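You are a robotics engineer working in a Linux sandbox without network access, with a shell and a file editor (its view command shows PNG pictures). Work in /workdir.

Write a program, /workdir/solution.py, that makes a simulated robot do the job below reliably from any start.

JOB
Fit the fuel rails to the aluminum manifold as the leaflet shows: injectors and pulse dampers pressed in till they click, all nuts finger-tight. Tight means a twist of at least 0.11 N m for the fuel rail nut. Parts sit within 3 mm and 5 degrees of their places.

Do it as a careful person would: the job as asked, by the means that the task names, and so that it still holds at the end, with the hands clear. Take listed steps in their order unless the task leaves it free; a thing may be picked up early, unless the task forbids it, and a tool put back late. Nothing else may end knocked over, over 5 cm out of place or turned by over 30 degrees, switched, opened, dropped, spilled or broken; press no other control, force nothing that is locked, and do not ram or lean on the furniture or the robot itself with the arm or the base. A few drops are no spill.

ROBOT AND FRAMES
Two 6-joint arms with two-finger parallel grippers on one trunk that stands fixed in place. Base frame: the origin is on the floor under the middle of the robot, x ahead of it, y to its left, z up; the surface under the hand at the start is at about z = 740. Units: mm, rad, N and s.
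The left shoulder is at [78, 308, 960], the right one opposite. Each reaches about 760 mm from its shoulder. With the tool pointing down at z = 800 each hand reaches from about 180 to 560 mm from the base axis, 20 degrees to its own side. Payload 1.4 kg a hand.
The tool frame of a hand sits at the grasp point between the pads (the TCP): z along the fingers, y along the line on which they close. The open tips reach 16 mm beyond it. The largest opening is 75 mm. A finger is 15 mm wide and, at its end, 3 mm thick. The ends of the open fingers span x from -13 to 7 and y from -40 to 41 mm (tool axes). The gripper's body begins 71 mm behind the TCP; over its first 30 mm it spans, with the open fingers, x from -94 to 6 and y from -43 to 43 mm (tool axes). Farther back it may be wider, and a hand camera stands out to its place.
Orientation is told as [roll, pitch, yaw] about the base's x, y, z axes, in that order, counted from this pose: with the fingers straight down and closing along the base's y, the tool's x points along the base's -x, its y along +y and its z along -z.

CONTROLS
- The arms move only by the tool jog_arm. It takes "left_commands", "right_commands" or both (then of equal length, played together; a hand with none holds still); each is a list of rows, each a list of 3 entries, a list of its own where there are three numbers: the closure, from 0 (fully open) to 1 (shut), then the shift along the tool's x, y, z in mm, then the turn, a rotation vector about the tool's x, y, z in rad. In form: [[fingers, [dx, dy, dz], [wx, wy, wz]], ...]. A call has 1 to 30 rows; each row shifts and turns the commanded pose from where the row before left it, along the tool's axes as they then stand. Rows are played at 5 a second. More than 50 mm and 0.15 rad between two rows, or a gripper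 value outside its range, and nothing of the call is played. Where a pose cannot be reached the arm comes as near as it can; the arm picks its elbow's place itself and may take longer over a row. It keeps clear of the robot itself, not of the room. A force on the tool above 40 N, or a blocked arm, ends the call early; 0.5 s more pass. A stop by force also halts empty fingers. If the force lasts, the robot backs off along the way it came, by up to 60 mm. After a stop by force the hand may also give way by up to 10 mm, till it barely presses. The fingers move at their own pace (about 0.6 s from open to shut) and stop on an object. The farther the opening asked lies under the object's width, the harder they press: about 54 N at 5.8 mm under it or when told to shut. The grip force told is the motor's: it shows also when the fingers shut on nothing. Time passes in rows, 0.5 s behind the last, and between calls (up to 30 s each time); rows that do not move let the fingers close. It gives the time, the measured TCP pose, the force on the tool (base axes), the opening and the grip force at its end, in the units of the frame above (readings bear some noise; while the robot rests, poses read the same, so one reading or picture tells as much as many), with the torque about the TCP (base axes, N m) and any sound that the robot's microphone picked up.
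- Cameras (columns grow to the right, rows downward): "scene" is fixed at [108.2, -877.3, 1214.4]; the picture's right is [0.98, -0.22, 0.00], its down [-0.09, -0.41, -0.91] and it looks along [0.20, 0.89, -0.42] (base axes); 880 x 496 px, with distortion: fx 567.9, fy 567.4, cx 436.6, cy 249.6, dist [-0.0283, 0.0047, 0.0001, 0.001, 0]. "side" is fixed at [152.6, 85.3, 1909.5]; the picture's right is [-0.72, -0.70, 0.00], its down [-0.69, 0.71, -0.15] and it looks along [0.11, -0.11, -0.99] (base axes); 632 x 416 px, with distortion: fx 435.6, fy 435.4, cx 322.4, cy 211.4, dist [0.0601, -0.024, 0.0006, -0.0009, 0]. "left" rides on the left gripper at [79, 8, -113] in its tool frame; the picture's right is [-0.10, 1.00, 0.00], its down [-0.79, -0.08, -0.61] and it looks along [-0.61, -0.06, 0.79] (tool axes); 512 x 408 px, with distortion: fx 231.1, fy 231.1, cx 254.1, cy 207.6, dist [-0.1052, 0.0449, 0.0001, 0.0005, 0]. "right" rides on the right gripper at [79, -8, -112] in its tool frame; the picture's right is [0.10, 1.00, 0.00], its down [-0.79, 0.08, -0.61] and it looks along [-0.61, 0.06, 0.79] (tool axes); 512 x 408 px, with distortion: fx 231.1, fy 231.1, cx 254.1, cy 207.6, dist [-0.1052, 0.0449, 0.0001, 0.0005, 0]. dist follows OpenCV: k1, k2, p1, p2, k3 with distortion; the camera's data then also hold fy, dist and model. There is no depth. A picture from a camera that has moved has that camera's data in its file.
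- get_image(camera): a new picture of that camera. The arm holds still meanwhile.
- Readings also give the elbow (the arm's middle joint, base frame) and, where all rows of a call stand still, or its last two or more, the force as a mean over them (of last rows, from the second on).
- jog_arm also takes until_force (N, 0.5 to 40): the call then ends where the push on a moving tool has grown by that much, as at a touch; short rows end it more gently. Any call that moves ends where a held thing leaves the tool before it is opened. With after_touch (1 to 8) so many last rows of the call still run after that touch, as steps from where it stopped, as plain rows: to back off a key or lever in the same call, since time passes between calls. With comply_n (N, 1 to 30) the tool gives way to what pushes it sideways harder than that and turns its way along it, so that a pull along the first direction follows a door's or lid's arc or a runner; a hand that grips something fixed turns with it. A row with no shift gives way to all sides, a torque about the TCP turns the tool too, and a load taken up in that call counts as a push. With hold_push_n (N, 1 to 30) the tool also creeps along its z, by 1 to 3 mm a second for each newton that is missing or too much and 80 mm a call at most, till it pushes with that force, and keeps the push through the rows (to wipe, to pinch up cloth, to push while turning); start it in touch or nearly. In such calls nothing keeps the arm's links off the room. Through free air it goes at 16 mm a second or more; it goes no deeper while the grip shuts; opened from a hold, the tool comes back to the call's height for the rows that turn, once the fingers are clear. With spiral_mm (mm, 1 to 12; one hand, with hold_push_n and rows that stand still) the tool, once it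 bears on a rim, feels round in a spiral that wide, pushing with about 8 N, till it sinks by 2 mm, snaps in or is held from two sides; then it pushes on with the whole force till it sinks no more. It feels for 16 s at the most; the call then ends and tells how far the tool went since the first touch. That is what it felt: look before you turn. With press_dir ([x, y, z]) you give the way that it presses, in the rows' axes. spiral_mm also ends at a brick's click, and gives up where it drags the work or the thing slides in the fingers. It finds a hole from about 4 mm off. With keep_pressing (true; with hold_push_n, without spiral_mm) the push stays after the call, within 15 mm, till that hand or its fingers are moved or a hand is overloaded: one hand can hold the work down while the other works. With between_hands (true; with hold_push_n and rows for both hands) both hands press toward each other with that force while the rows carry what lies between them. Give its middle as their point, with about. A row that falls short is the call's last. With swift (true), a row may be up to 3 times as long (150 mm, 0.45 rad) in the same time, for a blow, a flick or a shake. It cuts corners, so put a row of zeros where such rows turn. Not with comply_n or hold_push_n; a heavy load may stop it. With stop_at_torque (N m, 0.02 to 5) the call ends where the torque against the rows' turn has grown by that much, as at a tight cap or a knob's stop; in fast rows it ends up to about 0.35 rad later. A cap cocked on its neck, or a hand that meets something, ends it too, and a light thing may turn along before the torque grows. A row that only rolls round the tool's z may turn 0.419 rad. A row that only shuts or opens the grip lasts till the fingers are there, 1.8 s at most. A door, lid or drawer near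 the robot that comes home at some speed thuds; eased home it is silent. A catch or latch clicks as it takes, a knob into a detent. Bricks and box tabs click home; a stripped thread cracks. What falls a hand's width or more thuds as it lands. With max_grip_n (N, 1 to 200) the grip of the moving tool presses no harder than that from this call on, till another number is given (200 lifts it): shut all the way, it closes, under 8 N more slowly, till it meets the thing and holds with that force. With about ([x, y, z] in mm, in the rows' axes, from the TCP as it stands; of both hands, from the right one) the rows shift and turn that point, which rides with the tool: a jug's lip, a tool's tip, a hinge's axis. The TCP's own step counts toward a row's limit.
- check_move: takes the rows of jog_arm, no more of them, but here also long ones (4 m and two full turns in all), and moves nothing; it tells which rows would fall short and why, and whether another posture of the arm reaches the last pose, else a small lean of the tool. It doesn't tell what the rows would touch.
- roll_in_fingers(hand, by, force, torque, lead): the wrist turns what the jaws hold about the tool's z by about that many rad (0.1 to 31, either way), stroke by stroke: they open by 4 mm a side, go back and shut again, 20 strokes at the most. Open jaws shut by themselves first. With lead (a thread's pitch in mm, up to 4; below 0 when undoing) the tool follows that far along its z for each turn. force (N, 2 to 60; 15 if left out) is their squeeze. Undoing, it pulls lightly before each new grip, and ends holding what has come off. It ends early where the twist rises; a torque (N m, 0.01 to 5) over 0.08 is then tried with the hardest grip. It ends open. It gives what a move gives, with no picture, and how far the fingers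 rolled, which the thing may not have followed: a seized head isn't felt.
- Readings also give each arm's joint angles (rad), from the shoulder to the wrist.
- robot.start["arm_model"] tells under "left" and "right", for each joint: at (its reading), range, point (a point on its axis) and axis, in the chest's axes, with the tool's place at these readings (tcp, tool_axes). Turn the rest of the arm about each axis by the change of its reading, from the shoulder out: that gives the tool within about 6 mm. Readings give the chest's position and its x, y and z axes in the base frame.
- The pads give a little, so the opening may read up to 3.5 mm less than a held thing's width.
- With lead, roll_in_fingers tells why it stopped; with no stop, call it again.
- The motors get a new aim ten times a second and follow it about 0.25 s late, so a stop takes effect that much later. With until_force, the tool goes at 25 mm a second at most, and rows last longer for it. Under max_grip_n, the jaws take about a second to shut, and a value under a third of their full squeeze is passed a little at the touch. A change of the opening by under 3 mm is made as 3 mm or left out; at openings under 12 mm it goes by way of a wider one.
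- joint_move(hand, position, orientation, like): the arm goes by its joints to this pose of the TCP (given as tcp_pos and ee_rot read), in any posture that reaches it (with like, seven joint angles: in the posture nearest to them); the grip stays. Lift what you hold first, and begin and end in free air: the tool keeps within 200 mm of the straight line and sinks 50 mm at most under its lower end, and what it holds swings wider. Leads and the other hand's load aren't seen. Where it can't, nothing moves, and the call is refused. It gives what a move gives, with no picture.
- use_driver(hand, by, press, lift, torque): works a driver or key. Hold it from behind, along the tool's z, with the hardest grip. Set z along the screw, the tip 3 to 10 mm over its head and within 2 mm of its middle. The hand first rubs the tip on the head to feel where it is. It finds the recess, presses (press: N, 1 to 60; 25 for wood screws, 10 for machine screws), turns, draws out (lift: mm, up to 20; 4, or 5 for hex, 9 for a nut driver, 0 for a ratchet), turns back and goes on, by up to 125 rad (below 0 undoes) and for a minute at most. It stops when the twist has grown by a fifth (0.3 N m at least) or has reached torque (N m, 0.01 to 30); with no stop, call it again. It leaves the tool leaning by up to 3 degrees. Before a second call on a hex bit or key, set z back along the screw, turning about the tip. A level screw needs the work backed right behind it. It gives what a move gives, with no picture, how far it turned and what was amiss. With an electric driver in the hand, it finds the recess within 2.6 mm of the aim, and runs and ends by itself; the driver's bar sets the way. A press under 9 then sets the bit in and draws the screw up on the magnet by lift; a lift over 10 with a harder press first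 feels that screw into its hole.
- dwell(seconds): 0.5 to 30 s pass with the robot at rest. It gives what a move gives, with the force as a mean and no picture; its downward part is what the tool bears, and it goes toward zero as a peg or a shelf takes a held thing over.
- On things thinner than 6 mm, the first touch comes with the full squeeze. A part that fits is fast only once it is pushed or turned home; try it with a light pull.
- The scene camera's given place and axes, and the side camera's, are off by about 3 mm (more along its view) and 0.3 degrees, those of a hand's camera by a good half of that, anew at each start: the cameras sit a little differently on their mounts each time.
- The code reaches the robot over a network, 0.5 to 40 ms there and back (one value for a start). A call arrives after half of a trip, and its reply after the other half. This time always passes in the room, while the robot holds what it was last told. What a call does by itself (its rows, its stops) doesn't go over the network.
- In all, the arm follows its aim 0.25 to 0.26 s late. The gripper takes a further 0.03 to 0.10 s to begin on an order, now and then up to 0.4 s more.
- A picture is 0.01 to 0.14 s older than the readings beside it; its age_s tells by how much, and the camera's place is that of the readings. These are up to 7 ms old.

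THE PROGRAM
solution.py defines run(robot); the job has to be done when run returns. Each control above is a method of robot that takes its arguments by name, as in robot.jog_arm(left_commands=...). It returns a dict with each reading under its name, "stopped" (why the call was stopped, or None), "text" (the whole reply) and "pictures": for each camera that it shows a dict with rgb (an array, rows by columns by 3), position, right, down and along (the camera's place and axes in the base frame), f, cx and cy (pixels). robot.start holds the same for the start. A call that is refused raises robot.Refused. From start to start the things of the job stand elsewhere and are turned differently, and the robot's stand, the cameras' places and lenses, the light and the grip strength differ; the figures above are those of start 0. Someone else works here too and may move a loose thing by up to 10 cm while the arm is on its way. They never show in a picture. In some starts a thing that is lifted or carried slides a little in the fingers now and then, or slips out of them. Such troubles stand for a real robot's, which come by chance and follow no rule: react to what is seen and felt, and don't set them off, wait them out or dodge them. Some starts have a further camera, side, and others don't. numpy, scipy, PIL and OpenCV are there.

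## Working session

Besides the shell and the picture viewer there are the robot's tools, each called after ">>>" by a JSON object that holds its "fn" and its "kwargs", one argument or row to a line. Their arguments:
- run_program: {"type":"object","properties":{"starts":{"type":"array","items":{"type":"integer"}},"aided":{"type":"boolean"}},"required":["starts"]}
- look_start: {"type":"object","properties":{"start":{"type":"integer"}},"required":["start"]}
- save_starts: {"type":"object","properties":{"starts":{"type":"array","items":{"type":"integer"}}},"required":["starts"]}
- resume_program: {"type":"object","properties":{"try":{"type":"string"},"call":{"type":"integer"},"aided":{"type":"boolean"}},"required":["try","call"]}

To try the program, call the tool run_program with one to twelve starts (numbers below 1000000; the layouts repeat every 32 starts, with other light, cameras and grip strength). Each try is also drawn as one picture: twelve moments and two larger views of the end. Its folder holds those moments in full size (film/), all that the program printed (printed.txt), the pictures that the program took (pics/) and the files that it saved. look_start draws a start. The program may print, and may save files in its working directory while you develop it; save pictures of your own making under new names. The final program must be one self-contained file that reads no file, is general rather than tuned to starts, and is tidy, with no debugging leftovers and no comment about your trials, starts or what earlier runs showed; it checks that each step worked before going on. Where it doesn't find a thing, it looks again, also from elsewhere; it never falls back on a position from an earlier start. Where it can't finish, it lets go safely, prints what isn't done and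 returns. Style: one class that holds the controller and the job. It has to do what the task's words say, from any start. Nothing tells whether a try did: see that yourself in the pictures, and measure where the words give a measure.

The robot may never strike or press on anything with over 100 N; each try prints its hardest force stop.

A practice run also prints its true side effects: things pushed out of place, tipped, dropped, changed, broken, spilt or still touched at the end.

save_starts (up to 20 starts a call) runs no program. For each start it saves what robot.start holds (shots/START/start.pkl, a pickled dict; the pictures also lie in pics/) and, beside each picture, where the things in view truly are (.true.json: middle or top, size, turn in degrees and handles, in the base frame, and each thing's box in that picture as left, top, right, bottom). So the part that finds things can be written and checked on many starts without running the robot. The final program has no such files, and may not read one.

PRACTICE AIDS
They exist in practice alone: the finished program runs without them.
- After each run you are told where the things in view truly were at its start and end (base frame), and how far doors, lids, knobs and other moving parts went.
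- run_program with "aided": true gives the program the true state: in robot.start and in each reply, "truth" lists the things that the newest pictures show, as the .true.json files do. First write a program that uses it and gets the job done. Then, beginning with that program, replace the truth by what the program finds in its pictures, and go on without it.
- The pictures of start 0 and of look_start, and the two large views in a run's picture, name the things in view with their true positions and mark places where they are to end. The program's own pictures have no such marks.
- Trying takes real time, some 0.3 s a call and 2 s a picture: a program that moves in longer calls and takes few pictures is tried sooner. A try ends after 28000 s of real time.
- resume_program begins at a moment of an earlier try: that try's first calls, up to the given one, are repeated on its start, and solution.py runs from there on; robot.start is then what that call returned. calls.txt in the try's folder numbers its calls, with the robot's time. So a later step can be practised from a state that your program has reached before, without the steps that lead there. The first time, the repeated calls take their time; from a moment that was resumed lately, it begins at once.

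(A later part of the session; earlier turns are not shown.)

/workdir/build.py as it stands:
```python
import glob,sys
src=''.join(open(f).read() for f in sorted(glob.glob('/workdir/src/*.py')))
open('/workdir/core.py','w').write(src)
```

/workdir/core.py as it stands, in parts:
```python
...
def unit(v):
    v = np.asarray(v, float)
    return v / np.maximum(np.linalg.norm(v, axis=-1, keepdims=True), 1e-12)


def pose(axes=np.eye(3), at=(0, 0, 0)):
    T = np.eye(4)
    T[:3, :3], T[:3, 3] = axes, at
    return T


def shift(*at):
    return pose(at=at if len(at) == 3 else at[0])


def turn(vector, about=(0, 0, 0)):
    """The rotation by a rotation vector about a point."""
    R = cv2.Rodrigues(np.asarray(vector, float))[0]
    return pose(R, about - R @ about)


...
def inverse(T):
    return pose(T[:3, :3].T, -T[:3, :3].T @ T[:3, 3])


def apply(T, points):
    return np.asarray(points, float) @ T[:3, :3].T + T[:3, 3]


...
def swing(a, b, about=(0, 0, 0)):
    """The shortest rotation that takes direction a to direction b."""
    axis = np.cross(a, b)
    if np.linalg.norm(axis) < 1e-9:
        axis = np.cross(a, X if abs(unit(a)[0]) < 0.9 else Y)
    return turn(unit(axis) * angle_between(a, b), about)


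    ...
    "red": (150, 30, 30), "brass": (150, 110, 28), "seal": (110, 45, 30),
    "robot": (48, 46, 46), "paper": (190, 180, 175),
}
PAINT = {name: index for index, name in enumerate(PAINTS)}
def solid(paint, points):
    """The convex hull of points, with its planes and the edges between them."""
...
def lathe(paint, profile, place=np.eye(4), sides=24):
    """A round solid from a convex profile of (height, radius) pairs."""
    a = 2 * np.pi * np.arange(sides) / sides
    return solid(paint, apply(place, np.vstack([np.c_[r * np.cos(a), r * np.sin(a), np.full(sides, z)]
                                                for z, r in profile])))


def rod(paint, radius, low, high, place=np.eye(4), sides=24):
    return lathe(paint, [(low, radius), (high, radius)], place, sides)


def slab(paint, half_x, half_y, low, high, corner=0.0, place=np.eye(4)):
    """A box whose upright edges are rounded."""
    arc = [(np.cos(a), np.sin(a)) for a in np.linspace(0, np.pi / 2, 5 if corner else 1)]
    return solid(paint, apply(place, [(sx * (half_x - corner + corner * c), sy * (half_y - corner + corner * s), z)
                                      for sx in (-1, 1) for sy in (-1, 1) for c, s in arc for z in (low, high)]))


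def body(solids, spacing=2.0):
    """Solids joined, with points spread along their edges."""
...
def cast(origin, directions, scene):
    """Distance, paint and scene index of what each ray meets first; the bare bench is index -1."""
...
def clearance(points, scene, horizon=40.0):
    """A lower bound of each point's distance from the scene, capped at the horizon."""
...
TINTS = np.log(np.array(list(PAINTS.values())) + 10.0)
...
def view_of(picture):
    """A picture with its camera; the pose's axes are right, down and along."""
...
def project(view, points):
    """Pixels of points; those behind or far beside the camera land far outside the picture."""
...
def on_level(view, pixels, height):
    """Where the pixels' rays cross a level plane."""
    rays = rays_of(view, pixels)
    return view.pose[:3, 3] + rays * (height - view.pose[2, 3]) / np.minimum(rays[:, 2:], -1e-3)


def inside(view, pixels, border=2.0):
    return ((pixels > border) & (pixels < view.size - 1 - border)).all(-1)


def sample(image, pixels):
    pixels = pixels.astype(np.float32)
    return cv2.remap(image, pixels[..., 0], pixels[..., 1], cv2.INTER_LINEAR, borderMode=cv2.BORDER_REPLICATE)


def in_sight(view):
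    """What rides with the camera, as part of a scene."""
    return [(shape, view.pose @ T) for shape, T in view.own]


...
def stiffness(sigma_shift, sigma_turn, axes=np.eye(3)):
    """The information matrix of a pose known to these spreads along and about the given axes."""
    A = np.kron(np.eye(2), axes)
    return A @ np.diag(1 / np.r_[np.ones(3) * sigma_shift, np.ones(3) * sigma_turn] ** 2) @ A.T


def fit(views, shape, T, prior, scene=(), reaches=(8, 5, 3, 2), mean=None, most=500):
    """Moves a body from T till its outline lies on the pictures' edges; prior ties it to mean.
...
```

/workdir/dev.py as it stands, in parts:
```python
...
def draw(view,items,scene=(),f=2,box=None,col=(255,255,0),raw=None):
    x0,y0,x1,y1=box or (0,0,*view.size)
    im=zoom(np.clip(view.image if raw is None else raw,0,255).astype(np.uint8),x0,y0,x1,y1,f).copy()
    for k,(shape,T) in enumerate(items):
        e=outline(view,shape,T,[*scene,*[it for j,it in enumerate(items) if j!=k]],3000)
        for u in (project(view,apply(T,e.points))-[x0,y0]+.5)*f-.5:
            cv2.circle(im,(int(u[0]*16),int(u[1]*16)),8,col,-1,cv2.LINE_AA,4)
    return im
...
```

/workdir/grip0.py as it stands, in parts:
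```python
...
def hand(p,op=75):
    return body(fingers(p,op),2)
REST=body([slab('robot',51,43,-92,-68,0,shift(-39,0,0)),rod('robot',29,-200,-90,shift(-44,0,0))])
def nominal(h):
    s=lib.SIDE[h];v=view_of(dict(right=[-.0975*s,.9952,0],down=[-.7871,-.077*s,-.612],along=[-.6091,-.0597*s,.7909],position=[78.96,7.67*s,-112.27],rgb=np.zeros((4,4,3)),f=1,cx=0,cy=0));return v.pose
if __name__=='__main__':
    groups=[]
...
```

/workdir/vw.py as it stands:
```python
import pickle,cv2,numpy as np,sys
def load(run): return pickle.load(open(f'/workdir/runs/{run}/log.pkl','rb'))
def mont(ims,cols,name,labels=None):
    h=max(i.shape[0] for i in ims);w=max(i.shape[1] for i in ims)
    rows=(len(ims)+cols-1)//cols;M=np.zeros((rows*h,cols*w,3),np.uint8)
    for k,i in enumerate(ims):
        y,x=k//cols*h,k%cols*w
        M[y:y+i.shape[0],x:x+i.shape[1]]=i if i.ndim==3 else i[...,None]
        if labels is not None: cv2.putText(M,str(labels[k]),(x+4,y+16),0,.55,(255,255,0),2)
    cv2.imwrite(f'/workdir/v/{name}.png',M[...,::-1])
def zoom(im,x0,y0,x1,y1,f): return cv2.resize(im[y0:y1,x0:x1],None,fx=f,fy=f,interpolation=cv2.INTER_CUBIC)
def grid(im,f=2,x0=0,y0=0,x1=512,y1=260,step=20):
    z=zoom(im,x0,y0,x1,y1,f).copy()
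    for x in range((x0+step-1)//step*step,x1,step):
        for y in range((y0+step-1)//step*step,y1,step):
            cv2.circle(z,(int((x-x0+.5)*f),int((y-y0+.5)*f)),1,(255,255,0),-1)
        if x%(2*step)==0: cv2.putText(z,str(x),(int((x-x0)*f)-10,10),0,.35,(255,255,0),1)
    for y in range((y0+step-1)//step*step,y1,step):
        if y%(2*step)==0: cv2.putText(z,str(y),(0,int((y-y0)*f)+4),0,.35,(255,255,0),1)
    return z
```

View /workdir/v/a.png

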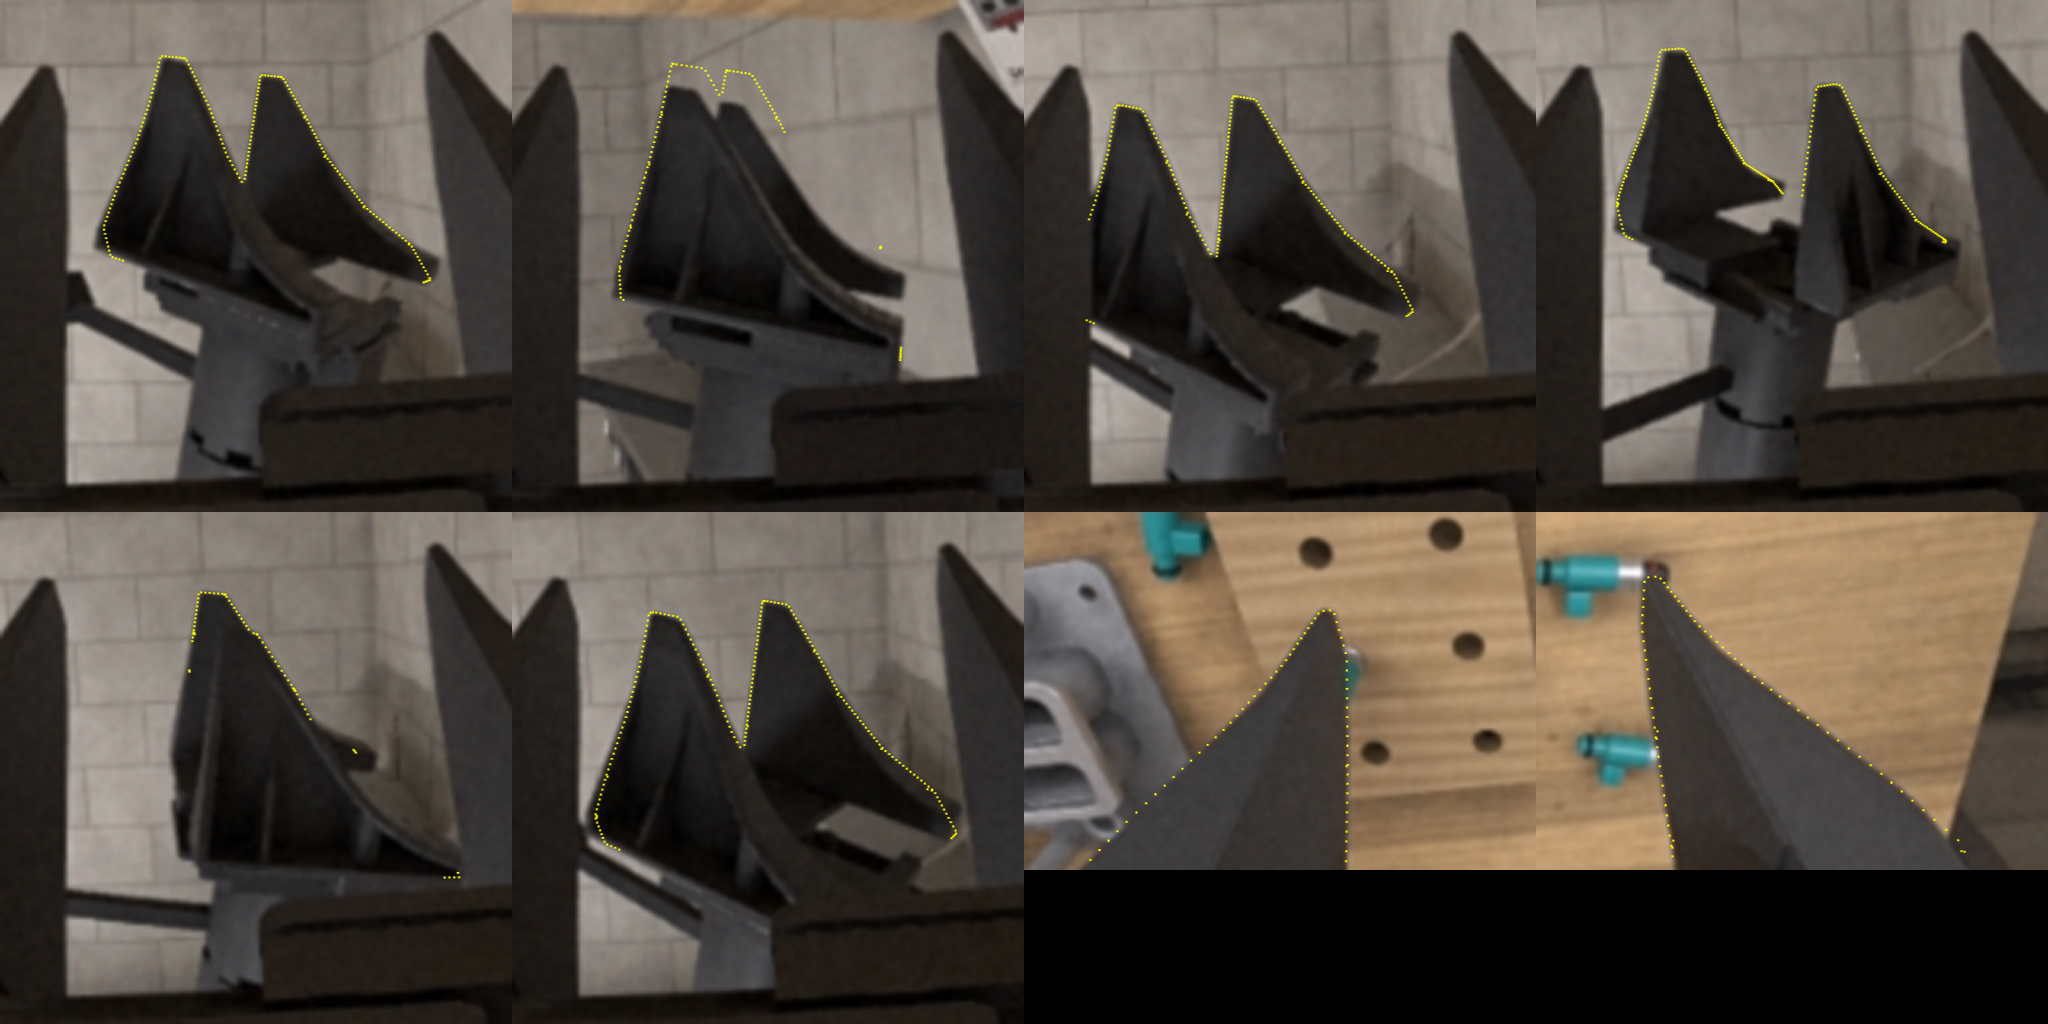

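```bash
cd /workdir; export OMP_NUM_THREADS=1; cat > t2.py <<'E'
from dev import *
res=pickle.load(open('man32.pkl','rb'))
ims=[];lab=[];MP={}
for i in range(32):
    r=max((res[i,c][0] for c in('scene','side')),key=lambda r:r.score);MP[i]=np.round(r.pose[:2,3]/50)*50
    s=pickle.load(open(f'shots/{i}/start.pkl','rb'));v=view_of(s['pictures']['side'])
    if v.pose[2,3]<1500 or len(ims)==12: continue
    xs,ys=MP[i][0]+np.arange(420,-260,-1.7),MP[i][1]+np.arange(480,-480,-1.7)
    g=np.stack([*np.meshgrid(xs,ys,indexing='ij'),np.full((len(xs),len(ys)),750.)],-1)
    ims.append(sample(v.image,project(v,g)).astype(np.uint8));lab.append(f'{i} {MP[i]}')
mont(ims,3,'a',lab);print({k:tuple(v.astype(int).tolist()) for k,v in MP.items()})
E
python t2.py
```

```text
{0: (400, 50), 1: (400, -50), 2: (400, 50), 3: (400, 0), 4: (500, 50), 5: (450, 100), 6: (400, 0), 7: (400, 0), 8: (550, -100), 9: (550, 50), 10: (400, -100), 11: (500, -100), 12: (450, 0), 13: (400, 50), 14: (550, 100), 15: (450, 50), 16: (500, 0), 17: (400, 0), 18: (450, 0), 19: (500, -100), 20: (400, -100), 21: (400, 50), 22: (400, 100), 23: (450, -100), 24: (450, 100), 25: (400, -50), 26: (400, 100), 27: (450, 0), 28: (450, 50), 29: (500, 50), 30: (400, -50), 31: (550, 100)}
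```

View /workdir/v/a.png

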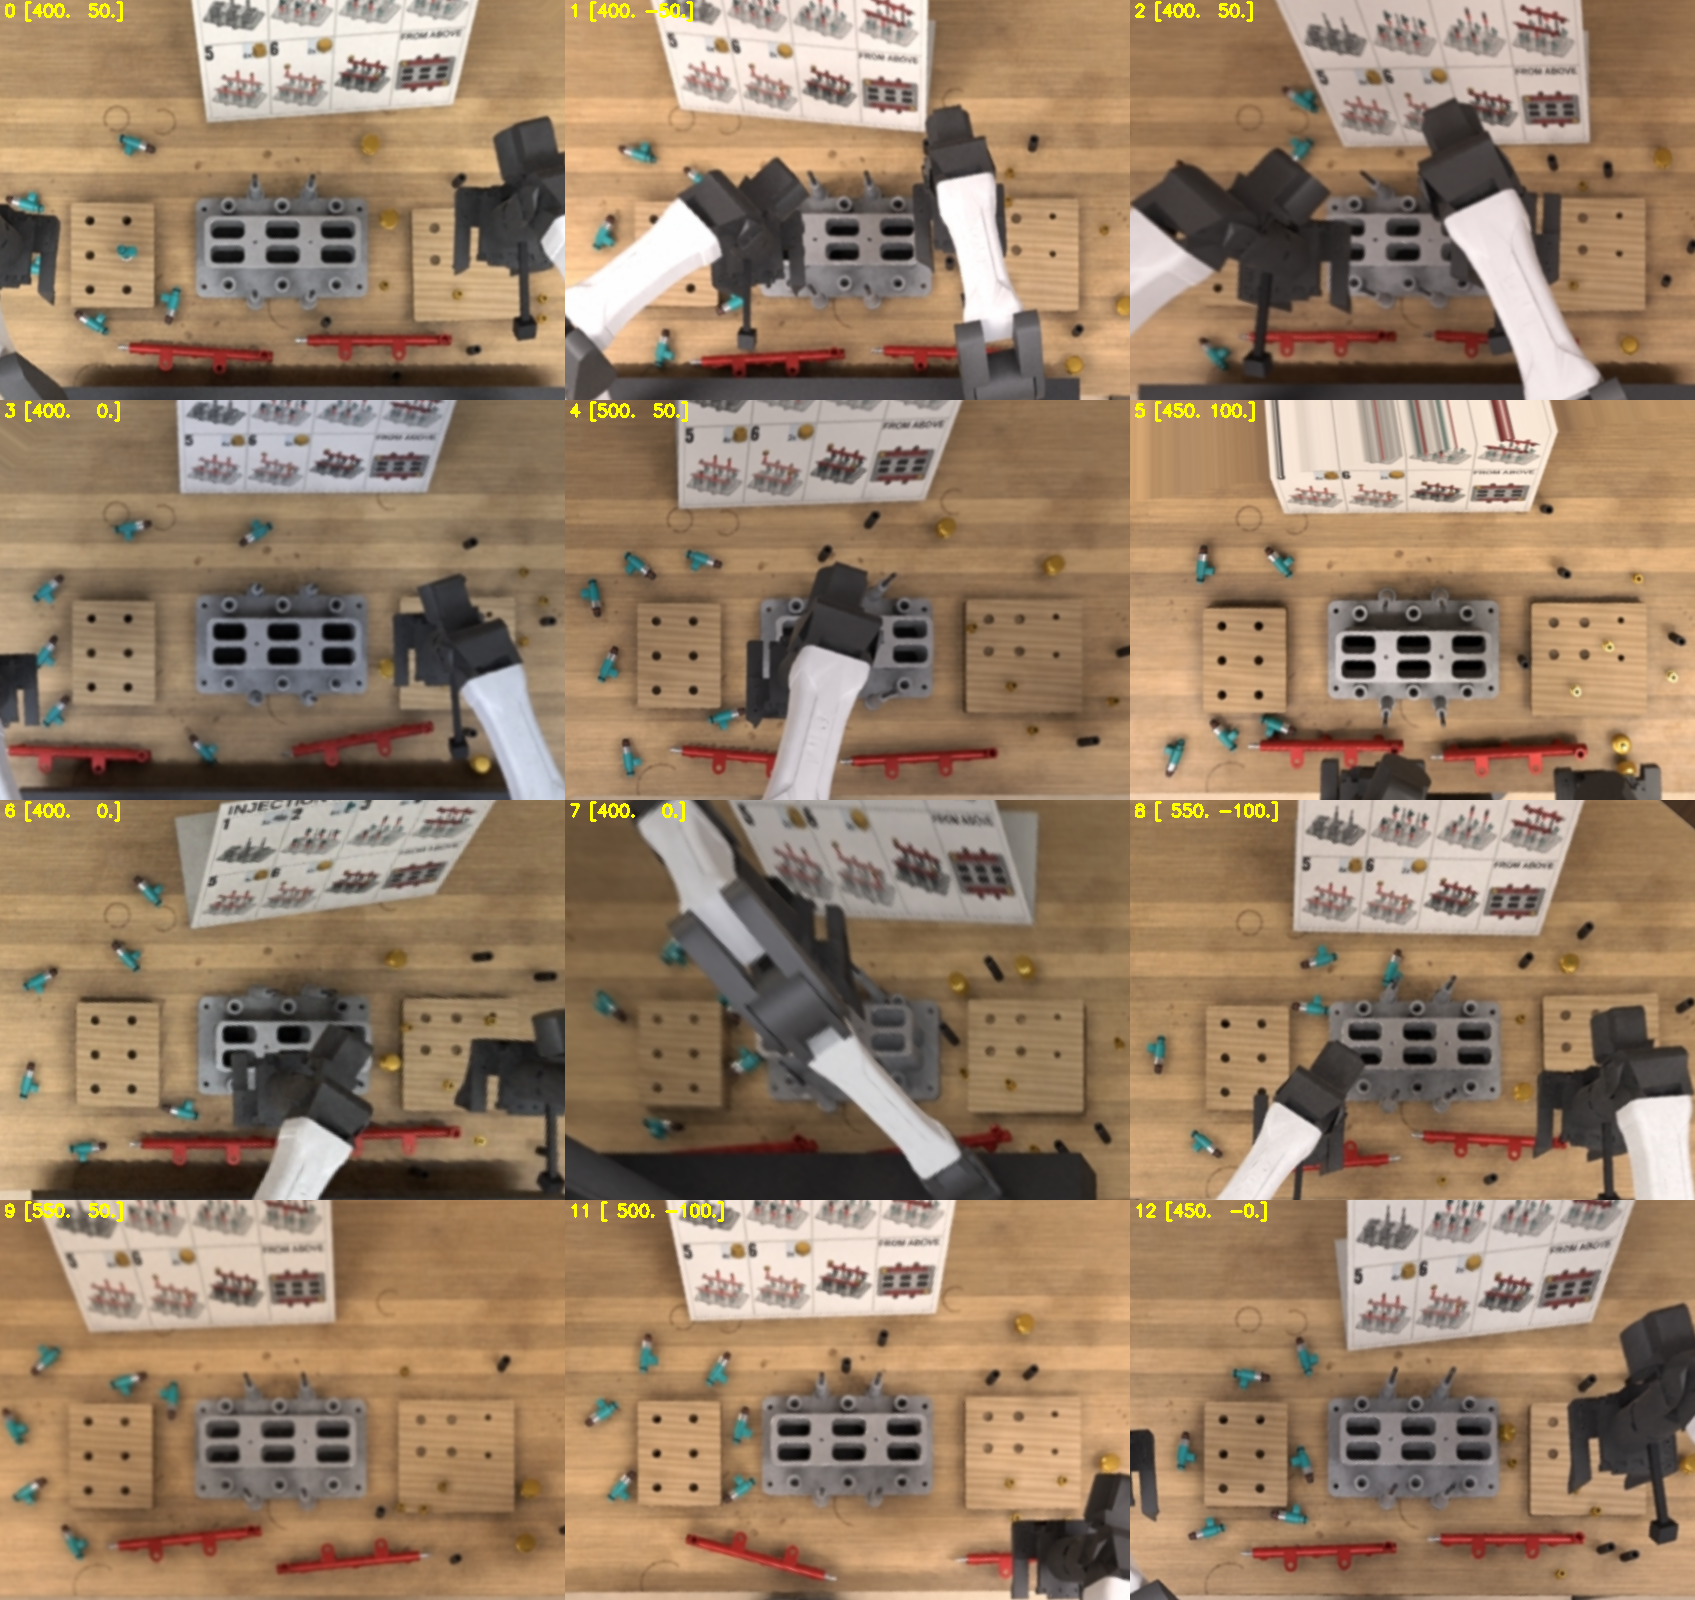

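```bash
cd /workdir; export OMP_NUM_THREADS=1; cat > t2.py <<'E'
from dev import *
import json
W=[];crops={}
plot=np.full((700,1400,3),255,np.uint8)
for i in range(32):
    s=pickle.load(open(f'shots/{i}/start.pkl','rb'))
    for c in ('left','right','scene','side'):
        v=view_of(s['pictures'][c]);l=np.log(v.image+10);a=l[...,0]-l[...,1];b=l[...,1]-l[...,2]
        m=(a>.05)&(a<.5)&(b>.2)&(b<.7)&(l[...,0]>4.4);w=np.median(l[m],0);W.append([w[0]-w[1],w[1]-w[2],np.exp(w[0]),m.mean()])
        if c not in('left','right'): continue
        import glob
        for t in json.load(open(glob.glob(f'shots/{i}/pics/*{c}.true.json')[0]))['things']:
            x0,y0,x1,y1=t['box'];cx,cy=(x0+x1)//2,(y0+y1)//2
            if 16<cx<496 and 16<cy<170: crops.setdefault(t['name'],[]).append(s['pictures'][c]['rgb'][cy-16:cy+16,cx-16:cx+16])
            q=l[max(y0,0):y1,max(x0,0):x1].reshape(-1,3)[::3]-w
            col={'fuel rail':(255,0,0),'fuel injector':(0,160,160),'rail spacer':(0,0,0)}.get(t['name'],(220,170,0))
            if t['name']=='fuel rail': q=q[::15]
            for p in q:
                for (x,y,o) in ((p[0]-p[1],p[1]-p[2],0),(p[0]-p[2],p.mean()/2,700)):
                    plot[int(np.clip(350-y*300,0,699)),o+int(np.clip(350+x*200,0,699))]=col
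W=np.array(W);print(np.percentile(W,[0,5,50,95,100],axis=0))
for o in(0,700):
    for k in range(-3,4): plot[:,o+350+k*100]=(0,0,255) if k==0 else (200,200,200)
for k in range(-4,5): plot[350+k*75]=(0,0,255) if k==0 else (200,200,200)
mont([plot],1,'a')
mont([zoom(c,0,0,32,32,3) for n in ('rail spacer','fuel rail nut') for c in crops[n][:40]],20,'b')
E
python t2.py
```

```text
Traceback (most recent call last):
  File "/workdir/t2.py", line 13, in <module>
    x0,y0,x1,y1=t['box'];cx,cy=(x0+x1)//2,(y0+y1)//2
                ~^^^^^^^
KeyError: 'box'
```

```bash
cd /workdir; export OMP_NUM_THREADS=1; sed -i "s/            x0,y0,x1,y1=t\['box'\]/            if 'box' not in t: continue\n            x0,y0,x1,y1=t['box']/" t2.py; python t2.py
```

```text
[[  0.1    0.22 125.59   0.14]
 [  0.17   0.24 151.21   0.18]
 [  0.21   0.3  177.91   0.33]
 [  0.27   0.34 210.53   0.48]
 [  0.33   0.36 245.55   0.61]]
```

View /workdir/v/a.png

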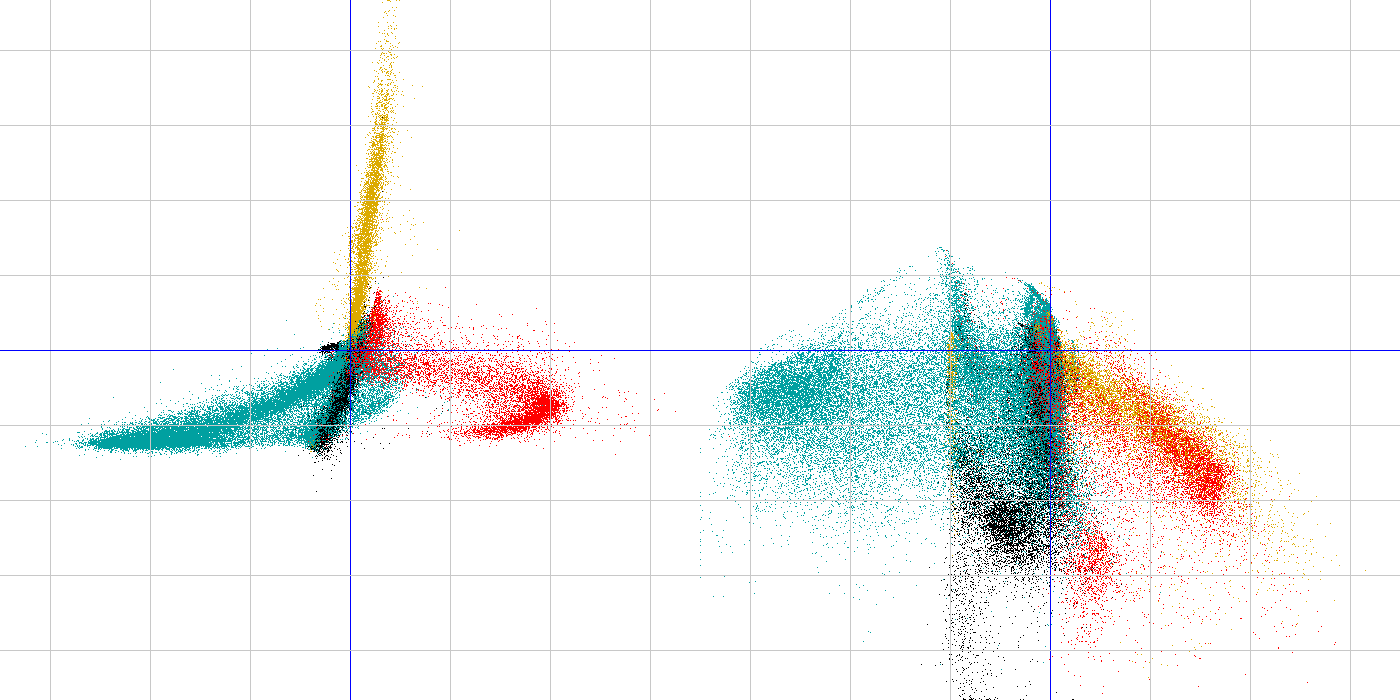

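View /workdir/v/b.png

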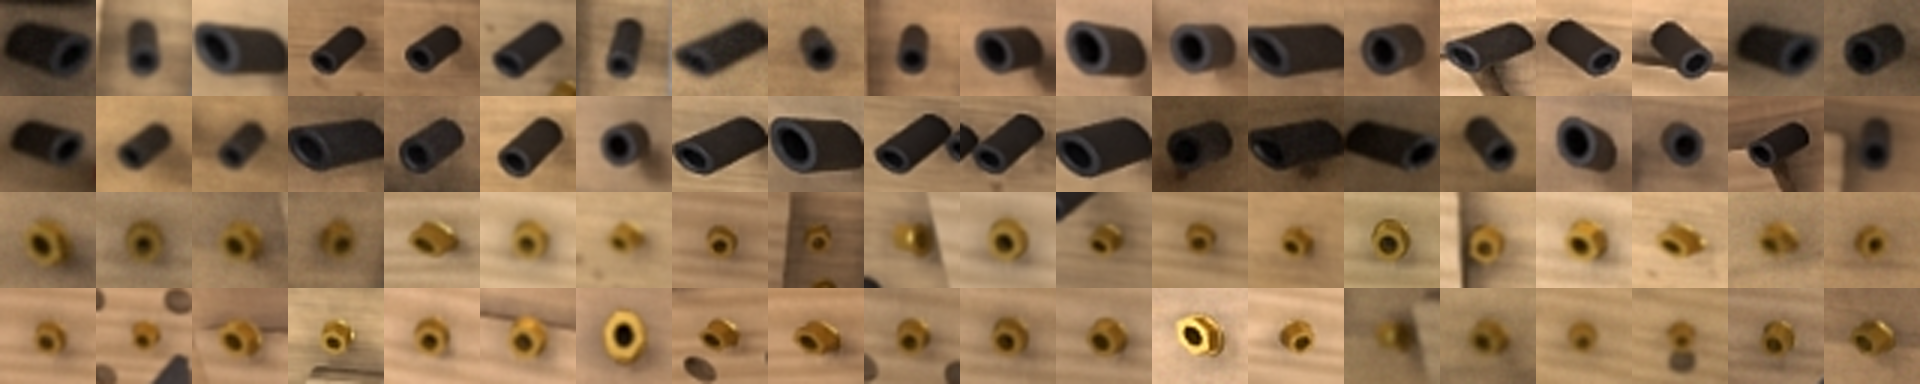

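```bash
cd /workdir; export OMP_NUM_THREADS=1; cat > src/e_finder.py <<'E'

# ---------------------------------------------------------------------------
# Finding: patches of a part's colour give guesses, which the outline then tests
# ---------------------------------------------------------------------------

def wood_tint(view):
    """The log colour of the bench, the measure for all other colours of that camera."""
    tint = np.log(view.image[::3, ::3] + 10)
    red, yellow = tint[..., 0] - tint[..., 1], tint[..., 1] - tint[..., 2]
    wooden = (red > 0.05) & (red < 0.5) & (yellow > 0.2) & (yellow < 0.7) & (tint[..., 0] > 4.4)
    return np.median(tint[wooden], axis=0) if wooden.sum() > 50 else TINTS[PAINT["wood"]]


def likeness(view, paint):
    """For each pixel, from 0 to 1, how well it matches a paint."""
    if paint not in view.likeness:
        tint = np.log(view.image + 10) - view.wood.astype(np.float32)
        red, yellow, light = tint[..., 0] - tint[..., 1], tint[..., 1] - tint[..., 2], tint.mean(2)
        if paint == "black":
            around = cv2.morphologyEx(light, cv2.MORPH_CLOSE, np.ones((41, 41), np.uint8))
            margin = np.minimum.reduce([(-0.55 - light) / 0.3, (around - light - 0.3) / 0.2,
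                                        (-0.04 - red - yellow) / 0.1, (red + 0.45) / 0.1, (0.2 - red) / 0.1])
        else:
            margin = {"teal": (-0.45 - red) / 0.3, "red": (red - 0.42) / 0.25,
                      "brass": np.minimum((yellow - 0.24 + 0.1 * np.minimum(light + 0.5, 0)) / 0.2, (0.45 - red) / 0.1),
                      "paper": np.minimum((-0.25 - red - yellow) / 0.15, (light + 0.05) / 0.2)}[paint]
        view.likeness[paint] = np.clip(0.5 + margin, 0, 1).astype(np.float32)
    return view.likeness[paint]


def patches(view, kind):
    """The pixels in the middle of the patches that have a kind's colour and could be of its size."""
    count, labels, stats, middles = cv2.connectedComponentsWithStats((likeness(view, kind.paint) > 0.5).astype(np.uint8))
    if count < 2:
        return []
    spots = on_level(view, middles[1:], BENCH + 12)
    areas = stats[1:, cv2.CC_STAT_AREA] * ((spots - view.pose[:3, 3]) ** 2).sum(1) / view.focal[0] ** 2
    free = cast(view.pose[:3, 3], unit(spots - view.pose[:3, 3]), in_sight(view))[2] < 0
    fits = (areas > 0.2 * kind.area) & (areas < 9 * kind.area) & (stats[1:, cv2.CC_STAT_AREA] > 12)
    return list(middles[1:][fits & free & on_bench(spots)])


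def on_bench(points):
    return (points[..., 0] > 110) & (points[..., 0] < 900) & (np.abs(points[..., 1]) < 720)


def resting(kind, rest, level):
    """The pose of a part that rests at the origin, its coloured middle straight above it."""
    T = swing(rest, Z)
    middle = apply(T, kind.spots.mean(0))
    return shift(-middle[0], -middle[1], level - apply(T, kind.shape.corners)[:, 2].min()) @ T


def cover(view, kind, T, steps):
    """How well the part's colour is covered, for T turned about z by steps[:, 2] and shifted by steps[:, :2]."""
    spots = apply(T, kind.spots)
    c, s = np.cos(steps[:, 2:]), np.sin(steps[:, 2:])
    points = np.stack([c * spots[:, 0] - s * spots[:, 1] + steps[:, :1],
                       s * spots[:, 0] + c * spots[:, 1] + steps[:, 1:2], spots[:, 2] + 0 * c], -1)
    pixels = project(view, points)
    return np.where(inside(view, pixels), sample(likeness(view, kind.paint), pixels), 0.3).mean(1)


def guesses(view, kind, pixel, levels, most=3):
    """The resting poses that best cover the patch at a pixel."""
    found, random = [], np.random.default_rng(0)
    for rest, level in itertools.product(kind.rests, levels):
        T = resting(kind, rest, level)
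        spots = apply(T, kind.spots)
        middle = on_level(view, [pixel], spots[:, 2].mean())[0]
        spread = np.r_[0.5 * np.sqrt(spots[:, :2].var(0).sum()) * np.ones(2), 0.9]
        for yaw in (0, np.pi) if abs(rest[2]) < 0.9 or not kind.round else (0,):
            best = np.array([[middle[0], middle[1], yaw]])
            for scale in (1, 0.5, 0.25, 0.1):
                steps = np.vstack([best, best[random.integers(len(best), size=150)]
                                   + scale * spread * random.normal(size=(150, 3))])
                marks = cover(view, kind, T, steps)
                best = steps[np.argsort(-marks)[:6]]
            x, y, yaw = best[0]
            found.append((marks.max(), shift(x, y, 0) @ turn(yaw * Z) @ T))
    found.sort(key=lambda item: -item[0])
    return [T for mark, T in found[:most] if mark > max(0.5, found[0][0] - 0.15)]
E
sed -i 's/                  own=\[\])/                  own=[], likeness={}, wood=TINTS[PAINT["wood"]])/' src/c_vision.py
sed -i 's/"paper": (190, 180, 175),/"paper": (190, 180, 175),/' src/a_geometry.py
cat > parts0.py <<'E'
from dev import *
import core
core.BENCH=BENCH=740.
from grip0 import hand,REST,nominal
GB=hand(pickle.load(open('/workdir/gripP.pkl','rb')))
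ALONG=turn(Y*np.pi/2)
def kind(shape,paint,rests,round_,area):
    rng=np.random.default_rng(0);c=np.vstack([s.corners for s in shape.solids if s.paint==PAINT[paint]]);p=rng.uniform(c.min(0),c.max(0),(6000,3))
    g=clearance(p,[(Record(**{**vars(shape),'solids':[s for s in shape.solids if s.paint==PAINT[paint]],'middles':np.array([s.middle for s in shape.solids if s.paint==PAINT[paint]]),'radii':np.array([s.radius for s in shape.solids if s.paint==PAINT[paint]])}),np.eye(4))])
    return Record(shape=shape,paint=paint,rests=[unit(r) for r in rests],round=round_,area=area,spots=p[(g<-.5)&(g>-2)][:90])
I0=dict(r0=4.2,z1=5.5,r1=6.8,zs=8.5,rs=7.6,ws=1.3,zc=14,wc=3,rc=9.5,r2=8.4,z2=27,z3=50,rn=5.7,zo=58.5,ro=7.2,wo=1.3,rt=6,cx=20.5,cy=5.5,c0=38,c1=48,L=64)
def injector(p):
    p=Record(**p);ring=lambda z,r,w:[(z-w,r-w*.9),(z-w/2,r),(z+w/2,r),(z+w,r-w*.9)]
    return body([lathe('black',[(0,p.r0),(p.z1,p.r1),(p.zc,p.r1)]),lathe('seal',ring(p.zs,p.rs,p.ws)),rod('steel',p.rc,p.zc,p.zc+p.wc),rod('steel',p.r2,p.zc+p.wc,p.z2),
      lathe('teal',[(p.z2,p.r2),(p.z3-1,p.r2),(p.z3,p.r2-1)]),rod('teal',p.rn,p.z3,p.zo),lathe('black',ring(p.zo,p.ro,p.wo)),lathe('teal',[(p.zo,p.rt),(p.L-2,p.rt),(p.L,p.rt-2)]),
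      slab('teal',(p.cx-6)/2,p.cy,p.c0,p.c1,0,shift((p.cx+6)/2,0,0))],1.5)
S0=dict(r=7.5,h=37,ri=4.8)
def spacer(p):
    p=Record(**p);return body([rod('black',p.r,0,p.h),rod('hole',p.ri,-.05,p.h+.05)],1.5)
N0=dict(rf=8,hf=1.5,hc=3,rh=7.5,h=11,ri=3.8,ch=1)
def nut(p):
    p=Record(**p);return body([lathe('brass',[(0,p.rf),(p.hf,p.rf),(p.hc,6.4)]),lathe('brass',[(1,p.rh),(p.h-p.ch,p.rh),(p.h,p.rh-p.ch)],sides=6),rod('hole',p.ri,-.05,p.h+.05)],1.)
D0=dict(r=15.5,z1=12,h=27,ch=1.5,cb=1,rs=5,r0=3.5,z0=2.5)
def damper(p):
    p=Record(**p);return body([lathe('brass',[(0,p.r0),(p.z0,p.rs),(p.z1,p.rs)]),lathe('brass',[(p.z1,p.r-p.cb),(p.z1+p.cb,p.r),(p.h-p.ch,p.r),(p.h,p.r-p.ch)],sides=32)],1.5)
R0=dict(x0=-112,x1=122,w=9,zb=13,zt=29,cr=4,cup=10.5,sx=107,sr=8.5,sz=42,si=5.8,tw=10,ty=24,tz=26,tt=3,th=4.5,nx=-139,nr=4,nz=21,bx=-122,br=5.2)
def rail(p):
    p=Record(**p);S=[slab('red',(p.zt-p.zb)/2,p.w,p.x0,p.x1,p.cr,shift(0,0,(p.zt+p.zb)/2)@ALONG),rod('red',p.sr,p.zt-3,p.sz,shift(p.sx,0,0)),rod('hole',p.si,p.sz-.1,p.sz+.05,shift(p.sx,0,0)),
       rod('steel',p.nr,p.nx,p.x0,shift(0,0,p.nz)@ALONG),rod('steel',p.br,p.bx-1,p.bx+1,shift(0,0,p.nz)@ALONG)]
    S+=[rod('red',p.cup,0,p.zb+3,shift(x,0,0)) for x in (-90,0,90)]
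    for x in (-45,45): S+=[solid('red',np.vstack([rod('red',p.tw,p.tz,p.tz+p.tt,shift(x,-p.ty,0)).corners,slab('red',p.tw,1,p.tz,p.tz+p.tt,0,shift(x,-2,0)).corners])),rod('wood',p.th,p.tz-.05,p.tz+p.tt+.05,shift(x,-p.ty,0))]
    return body(S,3)
MAKE=dict(injector=(injector,I0,'teal',[(-.19,1,-.035),(-.19,-1,-.035),Z],False,550),spacer=(spacer,S0,'black',[Z,X],True,300),nut=(nut,N0,'brass',[Z,-Z,(1,0,-.15)],True,150),damper=(damper,D0,'brass',[Z,-Z,X],True,600),rail=(rail,R0,'red',[Z],False,3000))
def kinds(PP={}): return {n:kind(m(PP.get(n,P)),*a) for n,(m,P,*a) in MAKE.items()}
def hand_view(p,h,own=True):
    v=view_of(p);v.wood=wood_tint(v);C=inverse(nominal(h));v.own=[(GB,C),(REST,C)];return v
if __name__=='__main__':
    K=kinds();L=load('006_start0');ims=[];G={n:[] for n in K}
    for i in range(14,47):
        v=hand_view(L[i]['pic'],L[i]['cam']);items=[];t=time.time()
        for n,k in K.items():
            for u in patches(v,k):
                rs=[fit([v],k.shape,T,stiffness(12,[.08,.08,.3]),reaches=(5,3,3,2),most=300) for T in guesses(v,k,u,[740+dz for dz in (-20,0)])]
                if not rs: continue
                r=max(rs,key=lambda r:r.score)
                if r.score>.35 and r.count>15: items.append((k.shape,r.pose));G[n].append(Record(views=[v],pose=r.pose,prior=stiffness(12,[.1,.1,.3]),score=r.score,count=r.count,i=i))
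        print(i,round(time.time()-t,1),[(n,round(g.score,2),round(g.count)) for n in G for g in G[n] if g.i==i])
        if i in (14,16,24,26,29,33,39,40,42,43,44,45): ims.append(draw(v,items,f=1.3,box=(0,0,512,280)))
    mont(ims,3,'a');pickle.dump(G,open('groups.pkl','wb'))
E
python parts0.py | sed 's/np.float64//g'
```

```text
14 0.8 [('injector', (0.37), 76), ('injector', (0.41), 44)]
15 1.5 [('injector', (0.49), 86), ('injector', (0.49), 96), ('injector', (0.69), 47), ('spacer', (0.41), 18), ('rail', (0.43), 99)]
16 1.4 [('injector', (0.53), 106), ('injector', (0.45), 125), ('injector', (0.48), 84), ('injector', (0.49), 82), ('injector', (0.39), 61), ('damper', (0.62), 16)]
17 1.0 [('injector', (0.48), 128), ('injector', (0.58), 87), ('injector', (0.44), 67)]
18 1.2 [('injector', (0.47), 142), ('injector', (0.46), 143), ('injector', (0.36), 82), ('injector', (0.4), 55), ('injector', (0.43), 60)]
19 1.0 [('injector', (0.43), 92), ('injector', (0.35), 71), ('injector', (0.45), 141), ('injector', (0.35), 86), ('rail', (0.38), 157)]
20 0.9 [('injector', (0.43), 41)]
21 1.4 [('injector', (0.45), 69), ('injector', (0.39), 41)]
22 0.9 [('injector', (0.36), 73), ('injector', (0.45), 17)]
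23 1.2 [('injector', (0.42), 72), ('injector', (0.43), 43)]
24 0.9 [('injector', (0.46), 79)]
25 1.3 [('injector', (0.48), 136), ('injector', (0.46), 134), ('injector', (0.41), 60), ('rail', (0.49), 215)]
26 0.6 [('injector', (0.51), 136), ('rail', (0.57), 82)]
27 0.8 [('injector', (0.37), 103)]
28 0.7 [('injector', (0.52), 123), ('injector', (0.39), 20)]
29 0.8 [('injector', (0.36), 126), ('spacer', (0.38), 38), ('rail', (0.39), 138)]
30 1.3 [('injector', (0.58), 145), ('injector', (0.36), 51)]
31 0.6 [('injector', (0.53), 131), ('injector', (0.41), 84)]
32 0.4 [('injector', (0.46), 121)]
33 0.9 [('injector', (0.5), 133)]
34 0.6 [('injector', (0.35), 136), ('injector', (0.37), 96)]
35 0.6 [('injector', (0.36), 40)]
36 0.6 [('injector', (0.4), 113)]
37 0.3 [('injector', (0.36), 47)]
38 0.3 [('injector', (0.46), 122)]
39 1.3 [('injector', (0.56), 130), ('injector', (0.47), 123), ('rail', (0.49), 246), ('rail', (0.44), 76)]
40 0.6 [('rail', (0.53), 162)]
41 0.9 [('injector', (0.64), 128), ('rail', (0.39), 184)]
42 0.7 [('spacer', (0.73), 65), ('nut', (0.39), 34)]
43 2.1 [('nut', (0.63), 63), ('damper', (0.44), 22)]
44 1.7 [('spacer', (0.43), 16), ('nut', (0.36), 29), ('nut', (0.56), 37), ('damper', (0.39), 30)]
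45 1.8 [('injector', (0.47), 21), ('spacer', (0.58), 51), ('nut', (0.48), 23)]
46 2.0 [('injector', (0.36), 15), ('nut', (0.49), 47), ('nut', (0.5), 29)]
```

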